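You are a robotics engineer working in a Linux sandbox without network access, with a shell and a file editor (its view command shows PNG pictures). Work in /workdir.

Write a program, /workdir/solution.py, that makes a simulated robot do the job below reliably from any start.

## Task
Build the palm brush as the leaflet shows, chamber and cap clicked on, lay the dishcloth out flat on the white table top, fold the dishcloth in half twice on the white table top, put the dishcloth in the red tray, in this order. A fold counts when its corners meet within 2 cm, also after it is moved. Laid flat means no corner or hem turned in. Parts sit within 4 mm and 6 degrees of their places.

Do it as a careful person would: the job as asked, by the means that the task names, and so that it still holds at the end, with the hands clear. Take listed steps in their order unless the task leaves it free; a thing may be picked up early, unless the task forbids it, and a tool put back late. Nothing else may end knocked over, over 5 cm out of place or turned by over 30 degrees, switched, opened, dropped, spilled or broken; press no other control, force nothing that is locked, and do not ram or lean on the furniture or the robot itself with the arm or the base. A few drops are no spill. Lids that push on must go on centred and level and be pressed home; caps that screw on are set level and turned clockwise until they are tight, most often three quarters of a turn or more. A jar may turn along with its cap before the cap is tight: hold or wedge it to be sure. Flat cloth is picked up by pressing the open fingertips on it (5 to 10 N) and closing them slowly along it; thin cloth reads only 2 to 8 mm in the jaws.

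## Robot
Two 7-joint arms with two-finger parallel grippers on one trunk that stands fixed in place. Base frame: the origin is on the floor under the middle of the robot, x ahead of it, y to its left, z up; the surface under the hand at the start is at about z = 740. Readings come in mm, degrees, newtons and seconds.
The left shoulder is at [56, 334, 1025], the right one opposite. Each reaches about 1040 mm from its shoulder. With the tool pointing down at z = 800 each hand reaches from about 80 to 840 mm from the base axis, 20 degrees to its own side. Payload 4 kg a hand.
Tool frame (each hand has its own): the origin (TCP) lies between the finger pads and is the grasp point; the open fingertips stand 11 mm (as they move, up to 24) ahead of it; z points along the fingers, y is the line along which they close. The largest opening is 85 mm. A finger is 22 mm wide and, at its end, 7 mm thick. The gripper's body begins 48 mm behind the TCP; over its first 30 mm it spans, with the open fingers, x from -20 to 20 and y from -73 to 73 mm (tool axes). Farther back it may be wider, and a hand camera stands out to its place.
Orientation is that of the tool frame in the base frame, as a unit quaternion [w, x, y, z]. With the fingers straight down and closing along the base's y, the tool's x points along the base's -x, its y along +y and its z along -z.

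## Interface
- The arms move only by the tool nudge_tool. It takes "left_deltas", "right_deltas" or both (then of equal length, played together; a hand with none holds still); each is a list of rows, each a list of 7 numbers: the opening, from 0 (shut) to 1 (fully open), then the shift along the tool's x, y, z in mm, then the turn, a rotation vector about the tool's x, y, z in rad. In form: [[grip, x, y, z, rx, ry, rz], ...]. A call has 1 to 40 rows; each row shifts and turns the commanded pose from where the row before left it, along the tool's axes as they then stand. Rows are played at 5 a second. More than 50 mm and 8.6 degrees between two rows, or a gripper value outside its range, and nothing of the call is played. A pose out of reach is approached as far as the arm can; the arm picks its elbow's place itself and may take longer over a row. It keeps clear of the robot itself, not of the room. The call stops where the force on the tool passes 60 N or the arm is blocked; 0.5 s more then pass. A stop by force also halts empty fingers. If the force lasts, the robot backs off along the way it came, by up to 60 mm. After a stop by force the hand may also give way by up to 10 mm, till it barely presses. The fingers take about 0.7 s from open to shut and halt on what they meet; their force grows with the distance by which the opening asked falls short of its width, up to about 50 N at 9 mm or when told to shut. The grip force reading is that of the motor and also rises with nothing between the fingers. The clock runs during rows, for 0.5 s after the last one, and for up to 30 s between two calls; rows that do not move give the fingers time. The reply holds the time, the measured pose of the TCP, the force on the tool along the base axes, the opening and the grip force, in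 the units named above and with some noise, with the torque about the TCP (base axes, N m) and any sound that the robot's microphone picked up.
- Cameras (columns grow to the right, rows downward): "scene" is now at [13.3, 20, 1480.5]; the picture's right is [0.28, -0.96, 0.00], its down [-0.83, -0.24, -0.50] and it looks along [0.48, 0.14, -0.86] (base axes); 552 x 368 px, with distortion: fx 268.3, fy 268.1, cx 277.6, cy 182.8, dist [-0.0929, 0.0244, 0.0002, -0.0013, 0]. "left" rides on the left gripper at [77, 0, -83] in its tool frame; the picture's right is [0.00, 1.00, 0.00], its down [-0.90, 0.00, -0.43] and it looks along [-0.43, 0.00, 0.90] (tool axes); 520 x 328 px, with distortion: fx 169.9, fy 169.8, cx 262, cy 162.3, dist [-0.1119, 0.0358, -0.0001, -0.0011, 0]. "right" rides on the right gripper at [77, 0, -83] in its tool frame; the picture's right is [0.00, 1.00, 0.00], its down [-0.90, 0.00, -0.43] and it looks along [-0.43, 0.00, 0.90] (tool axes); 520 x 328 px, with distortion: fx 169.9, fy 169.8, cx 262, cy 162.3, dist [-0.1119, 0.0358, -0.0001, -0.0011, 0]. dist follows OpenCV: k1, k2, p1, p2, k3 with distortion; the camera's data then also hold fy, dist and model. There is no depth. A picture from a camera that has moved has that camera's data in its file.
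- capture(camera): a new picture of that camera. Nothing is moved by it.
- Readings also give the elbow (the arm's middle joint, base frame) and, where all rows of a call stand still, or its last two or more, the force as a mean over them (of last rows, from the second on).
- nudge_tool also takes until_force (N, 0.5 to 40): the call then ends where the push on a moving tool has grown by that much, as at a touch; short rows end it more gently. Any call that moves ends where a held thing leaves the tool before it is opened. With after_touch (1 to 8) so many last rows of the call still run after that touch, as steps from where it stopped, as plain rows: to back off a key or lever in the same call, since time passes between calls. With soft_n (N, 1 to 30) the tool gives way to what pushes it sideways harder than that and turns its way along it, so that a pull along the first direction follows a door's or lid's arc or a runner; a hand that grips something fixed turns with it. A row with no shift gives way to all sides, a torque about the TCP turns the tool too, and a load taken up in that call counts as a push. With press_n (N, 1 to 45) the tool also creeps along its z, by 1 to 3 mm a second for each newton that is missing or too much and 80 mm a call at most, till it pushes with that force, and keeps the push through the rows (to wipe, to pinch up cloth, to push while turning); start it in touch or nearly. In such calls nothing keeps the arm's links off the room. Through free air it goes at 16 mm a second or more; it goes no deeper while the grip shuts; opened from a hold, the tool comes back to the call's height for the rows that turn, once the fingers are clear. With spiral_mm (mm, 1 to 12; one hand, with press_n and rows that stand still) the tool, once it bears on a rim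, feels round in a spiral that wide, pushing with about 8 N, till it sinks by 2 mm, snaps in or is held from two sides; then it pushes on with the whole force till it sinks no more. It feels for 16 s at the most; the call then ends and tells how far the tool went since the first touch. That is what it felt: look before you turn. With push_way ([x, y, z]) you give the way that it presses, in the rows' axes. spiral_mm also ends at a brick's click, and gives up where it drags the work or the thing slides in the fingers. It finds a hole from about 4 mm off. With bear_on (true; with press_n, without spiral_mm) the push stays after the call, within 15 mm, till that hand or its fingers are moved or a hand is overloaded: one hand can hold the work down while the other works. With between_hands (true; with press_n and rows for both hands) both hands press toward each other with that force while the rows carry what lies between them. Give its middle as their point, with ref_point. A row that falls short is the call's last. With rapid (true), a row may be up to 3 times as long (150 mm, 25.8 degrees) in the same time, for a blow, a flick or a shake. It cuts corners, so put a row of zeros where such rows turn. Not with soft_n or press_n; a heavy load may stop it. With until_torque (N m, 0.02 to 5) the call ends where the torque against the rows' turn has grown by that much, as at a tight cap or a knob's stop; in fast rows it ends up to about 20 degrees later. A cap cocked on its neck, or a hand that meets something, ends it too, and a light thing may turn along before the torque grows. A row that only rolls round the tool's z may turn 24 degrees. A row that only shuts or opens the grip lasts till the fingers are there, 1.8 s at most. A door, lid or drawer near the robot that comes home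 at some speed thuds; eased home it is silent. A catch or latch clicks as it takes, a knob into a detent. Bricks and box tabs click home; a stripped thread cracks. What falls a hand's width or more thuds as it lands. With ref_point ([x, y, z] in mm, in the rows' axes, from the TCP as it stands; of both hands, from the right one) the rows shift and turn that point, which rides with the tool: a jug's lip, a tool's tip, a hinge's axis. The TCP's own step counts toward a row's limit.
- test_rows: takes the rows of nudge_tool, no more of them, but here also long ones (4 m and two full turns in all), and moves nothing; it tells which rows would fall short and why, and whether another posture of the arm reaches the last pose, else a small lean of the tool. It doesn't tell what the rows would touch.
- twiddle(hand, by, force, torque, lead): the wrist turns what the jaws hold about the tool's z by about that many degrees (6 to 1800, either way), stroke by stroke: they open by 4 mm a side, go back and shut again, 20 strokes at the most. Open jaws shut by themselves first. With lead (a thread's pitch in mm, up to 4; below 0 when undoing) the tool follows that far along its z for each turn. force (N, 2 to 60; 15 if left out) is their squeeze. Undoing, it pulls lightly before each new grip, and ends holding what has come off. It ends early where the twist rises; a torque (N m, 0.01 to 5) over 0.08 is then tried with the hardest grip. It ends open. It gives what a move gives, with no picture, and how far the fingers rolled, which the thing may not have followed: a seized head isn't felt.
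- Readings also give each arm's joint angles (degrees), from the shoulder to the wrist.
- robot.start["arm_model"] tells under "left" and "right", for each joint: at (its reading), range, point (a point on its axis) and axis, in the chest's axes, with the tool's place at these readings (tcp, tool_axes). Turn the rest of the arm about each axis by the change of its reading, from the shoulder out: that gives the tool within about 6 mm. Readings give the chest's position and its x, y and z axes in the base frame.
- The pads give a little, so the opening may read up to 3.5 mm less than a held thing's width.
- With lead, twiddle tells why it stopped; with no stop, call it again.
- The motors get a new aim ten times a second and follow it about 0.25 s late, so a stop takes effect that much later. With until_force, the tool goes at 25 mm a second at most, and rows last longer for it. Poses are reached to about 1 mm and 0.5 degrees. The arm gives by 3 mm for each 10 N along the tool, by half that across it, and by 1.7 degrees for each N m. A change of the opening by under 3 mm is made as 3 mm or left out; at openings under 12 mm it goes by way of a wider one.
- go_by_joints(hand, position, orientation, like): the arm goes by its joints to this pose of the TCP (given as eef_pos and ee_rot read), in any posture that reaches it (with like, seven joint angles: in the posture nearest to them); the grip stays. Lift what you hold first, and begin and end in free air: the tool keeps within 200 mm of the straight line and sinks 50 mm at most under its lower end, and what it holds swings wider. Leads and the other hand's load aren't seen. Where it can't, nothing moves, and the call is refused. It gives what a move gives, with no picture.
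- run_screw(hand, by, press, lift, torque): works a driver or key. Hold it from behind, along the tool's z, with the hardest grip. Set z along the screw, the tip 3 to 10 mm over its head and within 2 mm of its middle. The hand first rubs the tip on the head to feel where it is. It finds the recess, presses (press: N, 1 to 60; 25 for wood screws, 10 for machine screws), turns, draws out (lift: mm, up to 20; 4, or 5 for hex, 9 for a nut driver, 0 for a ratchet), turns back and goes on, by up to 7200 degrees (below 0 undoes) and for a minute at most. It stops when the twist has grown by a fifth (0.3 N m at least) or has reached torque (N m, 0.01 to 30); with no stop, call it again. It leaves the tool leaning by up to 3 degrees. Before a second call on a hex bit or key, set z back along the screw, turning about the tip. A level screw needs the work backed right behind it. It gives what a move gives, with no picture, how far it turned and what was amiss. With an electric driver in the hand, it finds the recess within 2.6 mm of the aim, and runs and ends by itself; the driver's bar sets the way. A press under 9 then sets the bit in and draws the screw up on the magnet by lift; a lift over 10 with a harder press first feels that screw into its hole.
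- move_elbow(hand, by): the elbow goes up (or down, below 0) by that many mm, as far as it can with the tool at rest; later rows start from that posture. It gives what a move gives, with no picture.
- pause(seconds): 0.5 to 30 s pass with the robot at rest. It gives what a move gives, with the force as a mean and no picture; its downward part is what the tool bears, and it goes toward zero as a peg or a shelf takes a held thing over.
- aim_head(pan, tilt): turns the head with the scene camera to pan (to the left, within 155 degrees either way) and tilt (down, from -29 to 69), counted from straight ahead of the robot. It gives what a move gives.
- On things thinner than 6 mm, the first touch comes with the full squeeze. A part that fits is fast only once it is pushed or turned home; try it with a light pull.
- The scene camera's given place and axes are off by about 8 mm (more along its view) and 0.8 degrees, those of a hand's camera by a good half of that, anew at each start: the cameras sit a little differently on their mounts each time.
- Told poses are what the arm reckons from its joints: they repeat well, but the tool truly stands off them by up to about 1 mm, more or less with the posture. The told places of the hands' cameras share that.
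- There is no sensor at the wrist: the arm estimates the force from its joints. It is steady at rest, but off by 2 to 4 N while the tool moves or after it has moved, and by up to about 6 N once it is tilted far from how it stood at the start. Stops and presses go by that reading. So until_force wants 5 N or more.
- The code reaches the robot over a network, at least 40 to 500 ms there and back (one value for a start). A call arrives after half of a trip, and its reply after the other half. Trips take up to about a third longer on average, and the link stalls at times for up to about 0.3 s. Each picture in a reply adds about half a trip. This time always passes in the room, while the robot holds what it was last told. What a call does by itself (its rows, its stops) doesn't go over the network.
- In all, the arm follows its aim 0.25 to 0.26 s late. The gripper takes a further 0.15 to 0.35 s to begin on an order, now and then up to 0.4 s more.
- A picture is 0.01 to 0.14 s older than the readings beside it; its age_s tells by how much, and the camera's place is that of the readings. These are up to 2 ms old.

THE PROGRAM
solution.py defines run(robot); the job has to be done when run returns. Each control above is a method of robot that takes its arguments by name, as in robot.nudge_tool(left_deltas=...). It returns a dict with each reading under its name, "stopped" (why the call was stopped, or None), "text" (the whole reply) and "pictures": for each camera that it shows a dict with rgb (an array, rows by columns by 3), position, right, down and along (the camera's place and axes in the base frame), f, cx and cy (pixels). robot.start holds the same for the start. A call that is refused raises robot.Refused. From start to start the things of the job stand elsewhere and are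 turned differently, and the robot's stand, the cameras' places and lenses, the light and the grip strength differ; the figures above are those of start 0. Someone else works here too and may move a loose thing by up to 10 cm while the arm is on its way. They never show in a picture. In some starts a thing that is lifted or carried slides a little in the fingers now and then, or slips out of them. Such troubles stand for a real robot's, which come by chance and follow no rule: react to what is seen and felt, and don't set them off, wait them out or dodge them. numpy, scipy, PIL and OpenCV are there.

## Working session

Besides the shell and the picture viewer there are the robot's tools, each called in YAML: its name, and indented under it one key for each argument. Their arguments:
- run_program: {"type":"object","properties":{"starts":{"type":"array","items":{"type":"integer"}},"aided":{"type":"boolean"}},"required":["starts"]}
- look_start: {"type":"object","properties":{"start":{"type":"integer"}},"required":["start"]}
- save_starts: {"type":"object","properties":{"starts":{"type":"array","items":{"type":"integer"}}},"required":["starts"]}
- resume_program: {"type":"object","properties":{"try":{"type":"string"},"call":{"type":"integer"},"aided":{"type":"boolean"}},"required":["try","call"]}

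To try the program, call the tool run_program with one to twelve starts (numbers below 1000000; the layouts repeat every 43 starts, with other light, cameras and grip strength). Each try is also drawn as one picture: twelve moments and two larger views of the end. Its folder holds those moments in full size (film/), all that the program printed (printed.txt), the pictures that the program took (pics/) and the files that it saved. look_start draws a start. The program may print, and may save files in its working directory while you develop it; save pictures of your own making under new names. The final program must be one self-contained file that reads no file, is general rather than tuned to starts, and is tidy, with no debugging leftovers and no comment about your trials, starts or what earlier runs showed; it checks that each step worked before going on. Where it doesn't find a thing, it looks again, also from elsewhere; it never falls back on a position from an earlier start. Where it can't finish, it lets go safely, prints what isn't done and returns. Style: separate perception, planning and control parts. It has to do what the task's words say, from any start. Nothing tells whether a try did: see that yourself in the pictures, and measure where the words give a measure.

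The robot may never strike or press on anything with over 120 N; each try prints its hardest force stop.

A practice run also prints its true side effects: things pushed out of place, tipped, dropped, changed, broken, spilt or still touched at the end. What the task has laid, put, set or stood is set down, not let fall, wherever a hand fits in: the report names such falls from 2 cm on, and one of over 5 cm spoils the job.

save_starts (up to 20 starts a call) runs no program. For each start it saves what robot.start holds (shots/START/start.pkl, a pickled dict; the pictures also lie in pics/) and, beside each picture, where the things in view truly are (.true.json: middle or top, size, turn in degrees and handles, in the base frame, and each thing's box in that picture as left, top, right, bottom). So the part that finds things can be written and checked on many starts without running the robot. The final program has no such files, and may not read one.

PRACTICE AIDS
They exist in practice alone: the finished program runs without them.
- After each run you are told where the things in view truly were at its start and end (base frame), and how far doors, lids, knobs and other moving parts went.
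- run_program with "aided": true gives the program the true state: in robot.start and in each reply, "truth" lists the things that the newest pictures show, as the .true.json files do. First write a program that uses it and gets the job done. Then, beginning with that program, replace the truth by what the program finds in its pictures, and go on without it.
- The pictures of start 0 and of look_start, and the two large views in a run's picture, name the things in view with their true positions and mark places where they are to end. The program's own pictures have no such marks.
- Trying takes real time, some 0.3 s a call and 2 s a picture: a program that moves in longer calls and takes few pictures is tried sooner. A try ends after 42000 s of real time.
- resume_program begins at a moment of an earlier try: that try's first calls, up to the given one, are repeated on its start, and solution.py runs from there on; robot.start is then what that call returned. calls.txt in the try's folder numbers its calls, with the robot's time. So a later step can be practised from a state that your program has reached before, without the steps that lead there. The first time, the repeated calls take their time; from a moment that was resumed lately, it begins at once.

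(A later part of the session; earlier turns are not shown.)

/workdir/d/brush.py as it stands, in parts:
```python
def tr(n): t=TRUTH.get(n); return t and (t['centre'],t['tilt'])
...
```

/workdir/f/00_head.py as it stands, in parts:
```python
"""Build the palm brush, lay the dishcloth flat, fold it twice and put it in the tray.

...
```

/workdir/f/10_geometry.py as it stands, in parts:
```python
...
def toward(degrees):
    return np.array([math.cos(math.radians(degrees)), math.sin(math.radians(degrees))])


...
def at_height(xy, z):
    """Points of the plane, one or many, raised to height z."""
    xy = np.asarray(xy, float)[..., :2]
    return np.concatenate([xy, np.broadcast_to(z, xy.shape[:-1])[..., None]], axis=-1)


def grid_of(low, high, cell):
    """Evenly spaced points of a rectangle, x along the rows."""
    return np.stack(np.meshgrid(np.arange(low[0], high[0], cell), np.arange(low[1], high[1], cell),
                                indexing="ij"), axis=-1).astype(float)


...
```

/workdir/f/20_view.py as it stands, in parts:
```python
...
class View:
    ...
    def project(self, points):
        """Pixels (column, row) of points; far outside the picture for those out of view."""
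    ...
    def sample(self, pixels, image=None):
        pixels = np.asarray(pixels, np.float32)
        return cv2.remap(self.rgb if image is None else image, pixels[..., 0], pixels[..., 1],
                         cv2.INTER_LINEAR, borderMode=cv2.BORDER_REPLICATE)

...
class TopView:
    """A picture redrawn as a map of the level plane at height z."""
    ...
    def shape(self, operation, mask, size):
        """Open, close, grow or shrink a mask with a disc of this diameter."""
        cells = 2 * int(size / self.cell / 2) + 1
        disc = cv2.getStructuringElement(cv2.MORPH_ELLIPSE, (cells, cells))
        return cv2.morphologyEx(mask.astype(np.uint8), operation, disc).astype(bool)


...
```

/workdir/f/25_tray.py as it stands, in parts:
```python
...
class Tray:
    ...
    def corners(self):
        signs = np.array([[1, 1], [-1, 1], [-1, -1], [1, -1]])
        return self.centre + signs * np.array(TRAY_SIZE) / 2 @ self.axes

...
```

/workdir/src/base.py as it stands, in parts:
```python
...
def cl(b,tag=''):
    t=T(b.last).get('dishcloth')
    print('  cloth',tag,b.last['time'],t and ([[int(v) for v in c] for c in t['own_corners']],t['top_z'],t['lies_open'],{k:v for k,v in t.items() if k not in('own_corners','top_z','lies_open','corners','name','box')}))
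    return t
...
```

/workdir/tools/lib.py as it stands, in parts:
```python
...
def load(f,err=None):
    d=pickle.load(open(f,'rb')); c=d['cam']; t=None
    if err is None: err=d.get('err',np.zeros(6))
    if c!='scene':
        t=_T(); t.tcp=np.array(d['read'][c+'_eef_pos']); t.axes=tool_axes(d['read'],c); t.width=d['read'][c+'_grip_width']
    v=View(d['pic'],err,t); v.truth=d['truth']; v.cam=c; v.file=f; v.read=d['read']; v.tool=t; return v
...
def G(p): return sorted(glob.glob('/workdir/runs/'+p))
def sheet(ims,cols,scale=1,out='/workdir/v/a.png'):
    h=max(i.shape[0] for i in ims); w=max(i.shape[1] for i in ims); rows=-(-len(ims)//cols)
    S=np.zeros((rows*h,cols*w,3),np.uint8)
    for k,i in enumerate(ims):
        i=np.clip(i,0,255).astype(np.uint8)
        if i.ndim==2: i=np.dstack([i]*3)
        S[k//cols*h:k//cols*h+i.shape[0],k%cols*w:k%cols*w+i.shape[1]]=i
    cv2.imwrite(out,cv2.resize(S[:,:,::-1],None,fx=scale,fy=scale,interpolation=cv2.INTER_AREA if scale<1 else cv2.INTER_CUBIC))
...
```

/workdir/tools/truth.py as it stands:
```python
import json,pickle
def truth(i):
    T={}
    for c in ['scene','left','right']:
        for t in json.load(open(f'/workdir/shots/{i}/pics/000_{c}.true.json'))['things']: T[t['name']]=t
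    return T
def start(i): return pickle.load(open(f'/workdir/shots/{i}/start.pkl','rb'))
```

```bash
cd /workdir && cat > /tmp/t3.py <<'E'
exec(open('/workdir/tools/lib.py').read())
cal=pickle.load(open('v/cal.pkl','rb'))
ims=[]
for f in G('058_*/*dishcloth*'):
    if 'scene' in f: continue
    key=(f.split('/')[-2],'left' if 'left' in f else 'right')
    e=cal[key]; e=e if len(np.shape(e))==1 and len(e)==6 else e[1]
    v=load(f,e); t=v.truth['dishcloth']; c=np.array(t['centre'][:2])
    print(f[-40:],v.position,t['top_z'],t['lies_open'],np.array(t['own_corners'])[:,2])
    if v.position[2]<960: continue
    g=grid_of(c-190,c+190,1.0)[::-1,::-1]; px=v.project(at_height(g,745.)); im=v.sample(px).copy()
    im=np.ascontiguousarray(np.clip(im,0,255).astype(np.uint8))
    for k,p in enumerate(t['own_corners']):
        q=c+190-p[:2]; cv2.circle(im,(int(q[1]),int(q[0])),3,(255,0,0),-1); cv2.putText(im,str(k),(int(q[1])+4,int(q[0])),0,.5,(255,0,0))
    ims.append(im)
sheet(ims[:8],4)
print(t)
E
python /tmp/t3.py; ls runs/020_start40 runs/020_start40/pics runs/042_start40/pics
```

```text
uns/058_start14/v020_dishcloth_right.pkl [ 586.69 -233.29 1083.6 ] 797.0 0.36 [743. 743. 741. 741.]
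uns/058_start24/v020_dishcloth_right.pkl [ 620.92 -249.65 1090.69] 790.0 0.29 [741. 741. 741. 743.]
runs/058_start4/v020_dishcloth_right.pkl [ 593.28 -227.17 1079.37] 794.0 0.3 [741. 741. 742. 763.]
runs/058_start5/v020_dishcloth_right.pkl [ 522.08 -145.27 1076.72] 793.0 0.26 [741. 744. 741. 754.]
runs/058_start6/v020_dishcloth_right.pkl [ 636.84 -196.7  1091.86] 800.0 0.33 [741. 741. 741. 741.]
runs/058_start7/v020_dishcloth_right.pkl [ 607.26 -243.79 1080.67] 795.0 0.3 [741. 741. 741. 741.]
runs/058_start8/v020_dishcloth_right.pkl [ 567.06 -238.94 1082.48] 795.0 0.25 [741. 746. 741. 754.]
{'name': 'dishcloth', 'centre': [569.0, -280.0, 762.0], 'corners': [[493.0, -240.0, 741.0], [541.0, -365.0, 765.0], [654.0, -329.0, 741.0], [658.0, -180.0, 754.0]], 'top_z': 795.0, 'own_corners': [[532.0, -222.0, 741.0], [527.0, -336.0, 746.0], [654.0, -329.0, 741.0], [658.0, -180.0, 754.0]], 'lies_open': 0.25}
runs/020_start40:
calls.txt
film
film.png
pics
printed.txt
solution.py

runs/020_start40/pics:
028_scene.json
028_scene.png
036_left.json
036_left.png
037_right.json
037_right.png
043_left.json
043_left.png
044_right.json
044_right.png

runs/042_start40/pics:
045_scene.json
045_scene.png
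057_scene.json
057_scene.png
064_left.json
064_left.png
065_right.json
065_right.png
074_right.json
074_right.png
081_scene.json
081_scene.png
082_left.json
082_left.png
083_right.json
083_right.png
```

View /workdir/v/a.png

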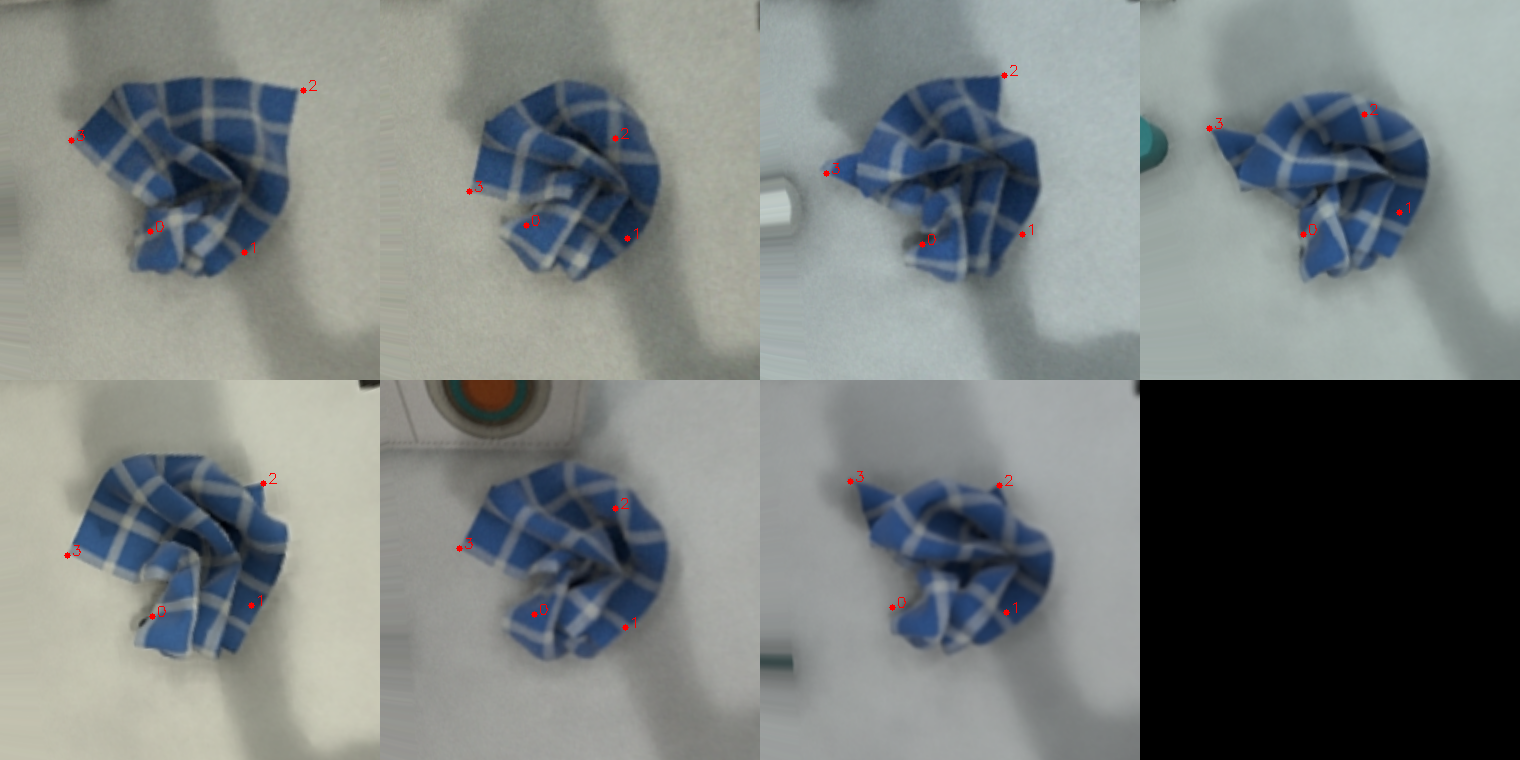

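```bash
cd /workdir && cat > /tmp/t4.py <<'E'
exec(open('/workdir/tools/lib.py').read()); exec(open('/workdir/tools/truth.py').read())
T=truth(0)
for k,v in T.items(): print(k,{a:b for a,b in v.items() if a not in('name','box')})
ims=[]
for i in range(43):
    T=truth(i); im=np.full((170,260,3),255,np.uint8)
    P=lambda p:(int((450-p[1])/4.4),int((920-p[0])/4.4))
    for k,t in T.items():
        if 'centre' not in t: continue
        c=np.array(t['centre'][:2])
        if k=='dishcloth': cv2.circle(im,P(c),22,(0,0,255),1); cv2.circle(im,P(t['own_corners'][3]),2,(0,0,255),-1); continue
        if 'size' not in t: continue
        s=t['size']; y=t.get('turn',t.get('yaw',0))
        if s[0]>1500 or c[0]>1200: continue
        if s[0]<90 and s[1]<90: cv2.circle(im,P(c),int(s[0]/8.8),(255,0,0) if 'dish' in k else (150,150,150),-1); continue
        pts=[P(c+toward(y)*a*s[0]/2+toward(y+90)*b*s[1]/2) for a,b in((1,1),(1,-1),(-1,-1),(-1,1))]
        cv2.polylines(im,[np.array(pts)],True,(255,0,0) if 'tray' in k else (0,140,0) if 'leaf' in k else (0,0,0),1)
    cv2.putText(im,str(i),(3,14),0,.45,(0,0,0)); cv2.line(im,P((700,450)),P((700,-690)),(220,220,220)); im[-1]=0; im[:,-1]=0
    ims.append(im)
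sheet(ims,7)
E
python /tmp/t4.py
```

```text
drip dish {'centre': [632.0, 100.0, 756.0], 'size': [76.0, 76.0, 33.0], 'yaw': -81.0, 'tilt': 0, 'foot_top_z': [740.0, 773.0]}
drain grid {'centre': [664.0, 226.0, 748.0], 'size': [55.0, 55.0, 16.0], 'yaw': 148.0, 'tilt': 0, 'foot_top_z': [740.0, 756.0]}
bristle head {'centre': [649.0, 331.0, 758.0], 'size': [54.0, 54.0, 36.0], 'yaw': 83.0, 'tilt': 0, 'foot_top_z': [740.0, 776.0]}
soap chamber {'centre': [654.0, -25.0, 759.0], 'size': [48.0, 48.0, 38.0], 'yaw': 49.0, 'tilt': 0, 'foot_top_z': [740.0, 778.0]}
push cap {'centre': [566.0, 310.0, 750.0], 'size': [34.0, 34.0, 20.0], 'yaw': -161.0, 'tilt': 0, 'foot_top_z': [740.0, 760.0]}
dishcloth {'centre': [612.0, -258.0, 759.0], 'corners': [[517.0, -240.0, 770.0], [626.0, -347.0, 756.0], [721.0, -338.0, 741.0], [642.0, -118.0, 741.0]], 'top_z': 801.0, 'own_corners': [[576.0, -238.0, 741.0], [589.0, -326.0, 741.0], [721.0, -338.0, 741.0], [642.0, -118.0, 741.0]], 'lies_open': 0.34}
white table top {'top': [660.0, 200.0, 740.0], 'size': [1380.0, 790.0], 'yaw': 90.0}
set tray {'top': [409.0, 113.0, 744.0], 'size': [200.0, 190.0], 'yaw': -95.0}
rose soap {'centre': [420.0, 365.0, 749.0], 'size': [52.0, 34.0, 18.0], 'yaw': -95.0, 'tilt': 0, 'foot_top_z': [740.0, 758.0]}
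sandal soap {'centre': [505.0, 365.0, 749.0], 'size': [52.0, 34.0, 18.0], 'yaw': -81.0, 'tilt': 0, 'foot_top_z': [740.0, 758.0]}
sampler box right side {'centre': [472.0, 464.0, 741.0], 'moves': 'turns', 'axis': [-1.0, 0.0, 0.0], 'pivot': [472.0, 489.0, 741.0], 'now': -0.0, 'shut_open': [90.0, 0.0]}
red tray {'centre': [409.0, 113.0, 754.0], 'size': [210.0, 200.0, 28.0], 'yaw': -95.0, 'tilt': 0, 'foot_top_z': [740.0, 768.0]}
sampler box right front ear {'centre': [382.0, 464.0, 741.0], 'handles': [[359.0, 468.0, 741.0]], 'moves': 'turns', 'axis': [0.0, 1.0, 0.0], 'pivot': [411.0, 463.0, 741.0], 'now': -0.0, 'shut_open': [90.0, 0.0]}
sampler box right back ear {'centre': [561.0, 464.0, 741.0], 'handles': [[582.0, 468.0, 741.0]], 'moves': 'turns', 'axis': [0.0, -1.0, 0.0], 'pivot': [533.0, 463.0, 741.0], 'now': 0.0, 'shut_open': [90.0, 0.0]}
sampler box right lid wing {'centre': [648.0, 475.0, 741.0], 'handles': [[660.0, 460.0, 741.0]], 'moves': 'turns', 'axis': [-1.0, 0.0, 0.0], 'pivot': [645.0, 493.0, 741.0], 'now': 0.0, 'shut_open': [90.0, 0.0]}
sampler box {'centre': [472.0, 570.0, 741.0], 'size': [163.0, 129.0, 3.0], 'yaw': -90.0, 'tilt': 0, 'foot_top_z': [740.0, 743.0]}
```

View /workdir/v/a.png

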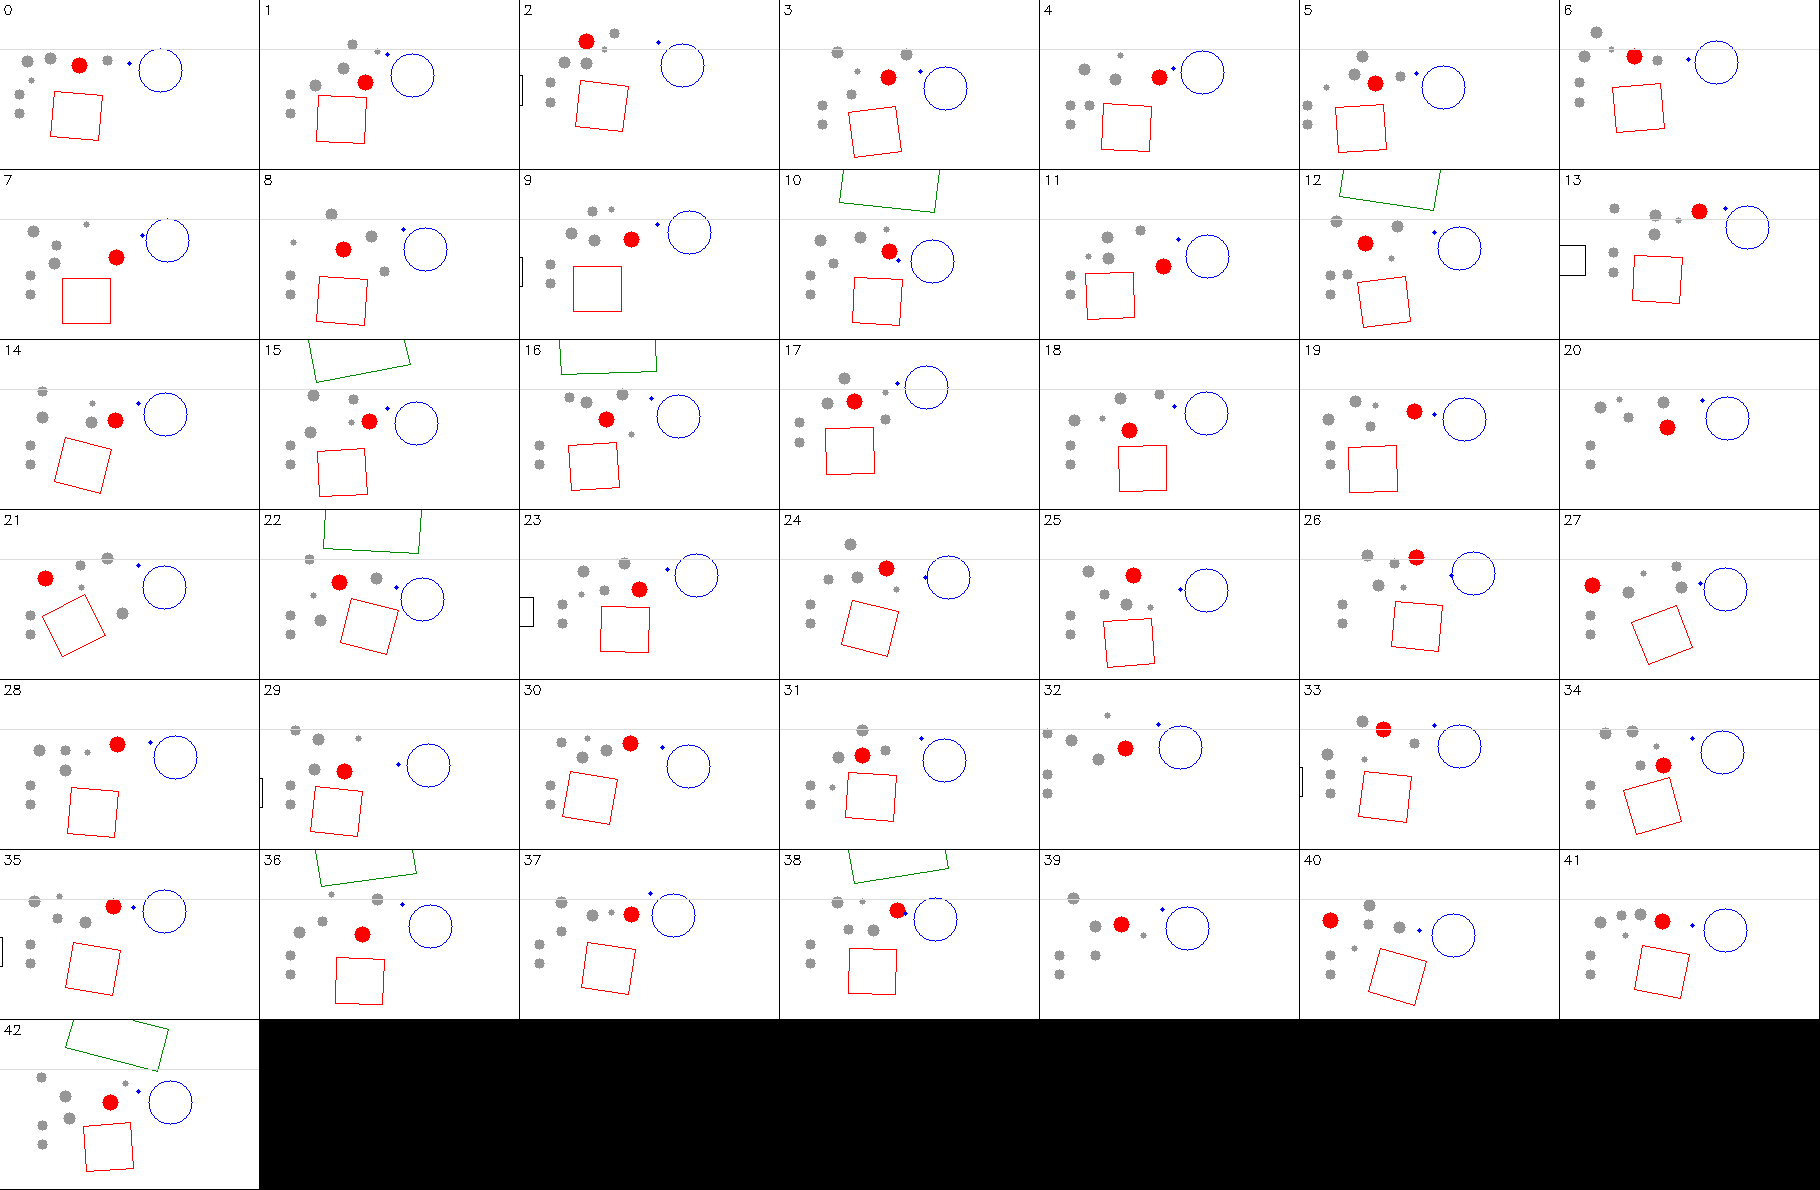

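```bash
cd /workdir && cat > /tmp/t5.py <<'E'
exec(open('/workdir/tools/lib.py').read()); exec(open('/workdir/tools/truth.py').read())
ims=[]
for d in G('058_*'):
    f=sorted(glob.glob(d+'/*over*scene*'))[0]
    v=load(f); t=v.truth['white table top']; e=t['top'][1]-690
    g=grid_of((150,-800),(900,100),3.0)[::-1,::-1]; px=v.project(at_height(g,740.)); im=v.sample(px).copy()
    ims.append(im)
    top=TopView(v,740,(340,-760),(660,-300),3.0)
    a=top.tints[top.seen&(np.abs(top.places[...,1]-(e-30))<15)]; b=top.tints[top.seen&(np.abs(top.places[...,1]-(e+30))<15)]
    print(d[-8:],e,t['top'][0]-395,np.median(a,0),a.std(0),np.median(b,0))
sheet(ims,4)
R=[]
for i in range(43):
    T=truth(i)
    if 'white table top' in T and 'red tray' in T:
        t=T['white table top']; tr=Tray(np.array(T['red tray']['centre'][:2]),T['red tray']['yaw'])
        R.append((i,int(t['top'][0]-395),int(t['top'][1]-690),int(tr.corners[:,1].min()),[int(x) for x in T['drip dish']['centre'][:2]]))
print(R)
E
python /tmp/t5.py
```

```text
_start14 -540.0 215.0 [ 0.22 -0.3  -0.56] [0.28 0.08 0.39] [-0.   -0.    0.01]
_start24 -540.0 265.0 [ 0.2  -0.3  -0.51] [0.07 0.03 0.18] [-0.    0.01  0.01]
8_start4 -540.0 215.0 [ 0.21 -0.3  -0.6 ] [0.23 0.06 0.33] [-0.  0.  0.]
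8_start5 -440.0 215.0 [ 0.19 -0.28 -0.53] [0.03 0.03 0.13] [0. 0. 0.]
8_start6 -490.0 315.0 [ 0.2  -0.31 -0.4 ] [0.11 0.02 0.25] [-0.   -0.    0.03]
8_start7 -540.0 215.0 [ 0.22 -0.3  -0.59] [0.24 0.06 0.32] [-0.    0.01 -0.01]
8_start8 -540.0 215.0 [ 0.2  -0.29 -0.53] [0.05 0.03 0.16] [-0.    0.    0.01]
8_start9 -540.0 265.0 [ 0.2  -0.29 -0.49] [0.1  0.02 0.22] [ 0.   -0.01  0.  ]
[(0, 265, -490, 0, [632, 100]), (1, 265, -540, -17, [559, -16]), (2, 315, -540, -25, [738, 156]), (3, 215, -590, -84, [579, -27]), (4, 215, -540, -40, [580, -78]), (5, 215, -440, 70, [553, 116]), (6, 315, -490, -9, [670, 124]), (7, 215, -540, -36, [537, -63]), (8, 215, -540, -22, [572, 84]), (9, 265, -540, 5, [614, -40]), (10, 215, -540, -88, [563, -31]), (11, 215, -540, 32, [494, -94]), (12, 215, -540, -37, [598, 162]), (13, 315, -640, -87, [736, -165]), (14, 215, -540, -40, [567, -60]), (15, 215, -540, -21, [563, -34]), (16, 215, -490, 13, [572, 68]), (17, 315, -490, 34, [648, 122]), (18, 215, -540, -108, [522, 57]), (19, 215, -540, 20, [604, -54]), (21, 215, -540, -12, [619, 250]), (22, 215, -540, -157, [599, 99]), (23, 265, -590, -117, [570, -77]), (24, 265, -540, -73, [664, -18]), (25, 215, -540, -54, [630, 40]), (26, 265, -590, -178, [713, -61]), (27, 215, -540, -133, [586, 307]), (28, 215, -540, -73, [637, -68]), (29, 215, -540, -1, [519, 78]), (30, 215, -540, 21, [639, -35]), (31, 215, -540, -61, [587, 86]), (33, 265, -540, -41, [702, 81]), (34, 215, -540, -86, [546, -6]), (35, 265, -540, -81, [672, -49]), (36, 215, -540, -97, [550, -3]), (37, 265, -490, -56, [638, -42]), (38, 265, -540, -63, [653, -66]), (40, 215, -540, -107, [612, 316]), (41, 215, -540, -120, [605, -2]), (42, 215, -590, -138, [555, -35])]
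```

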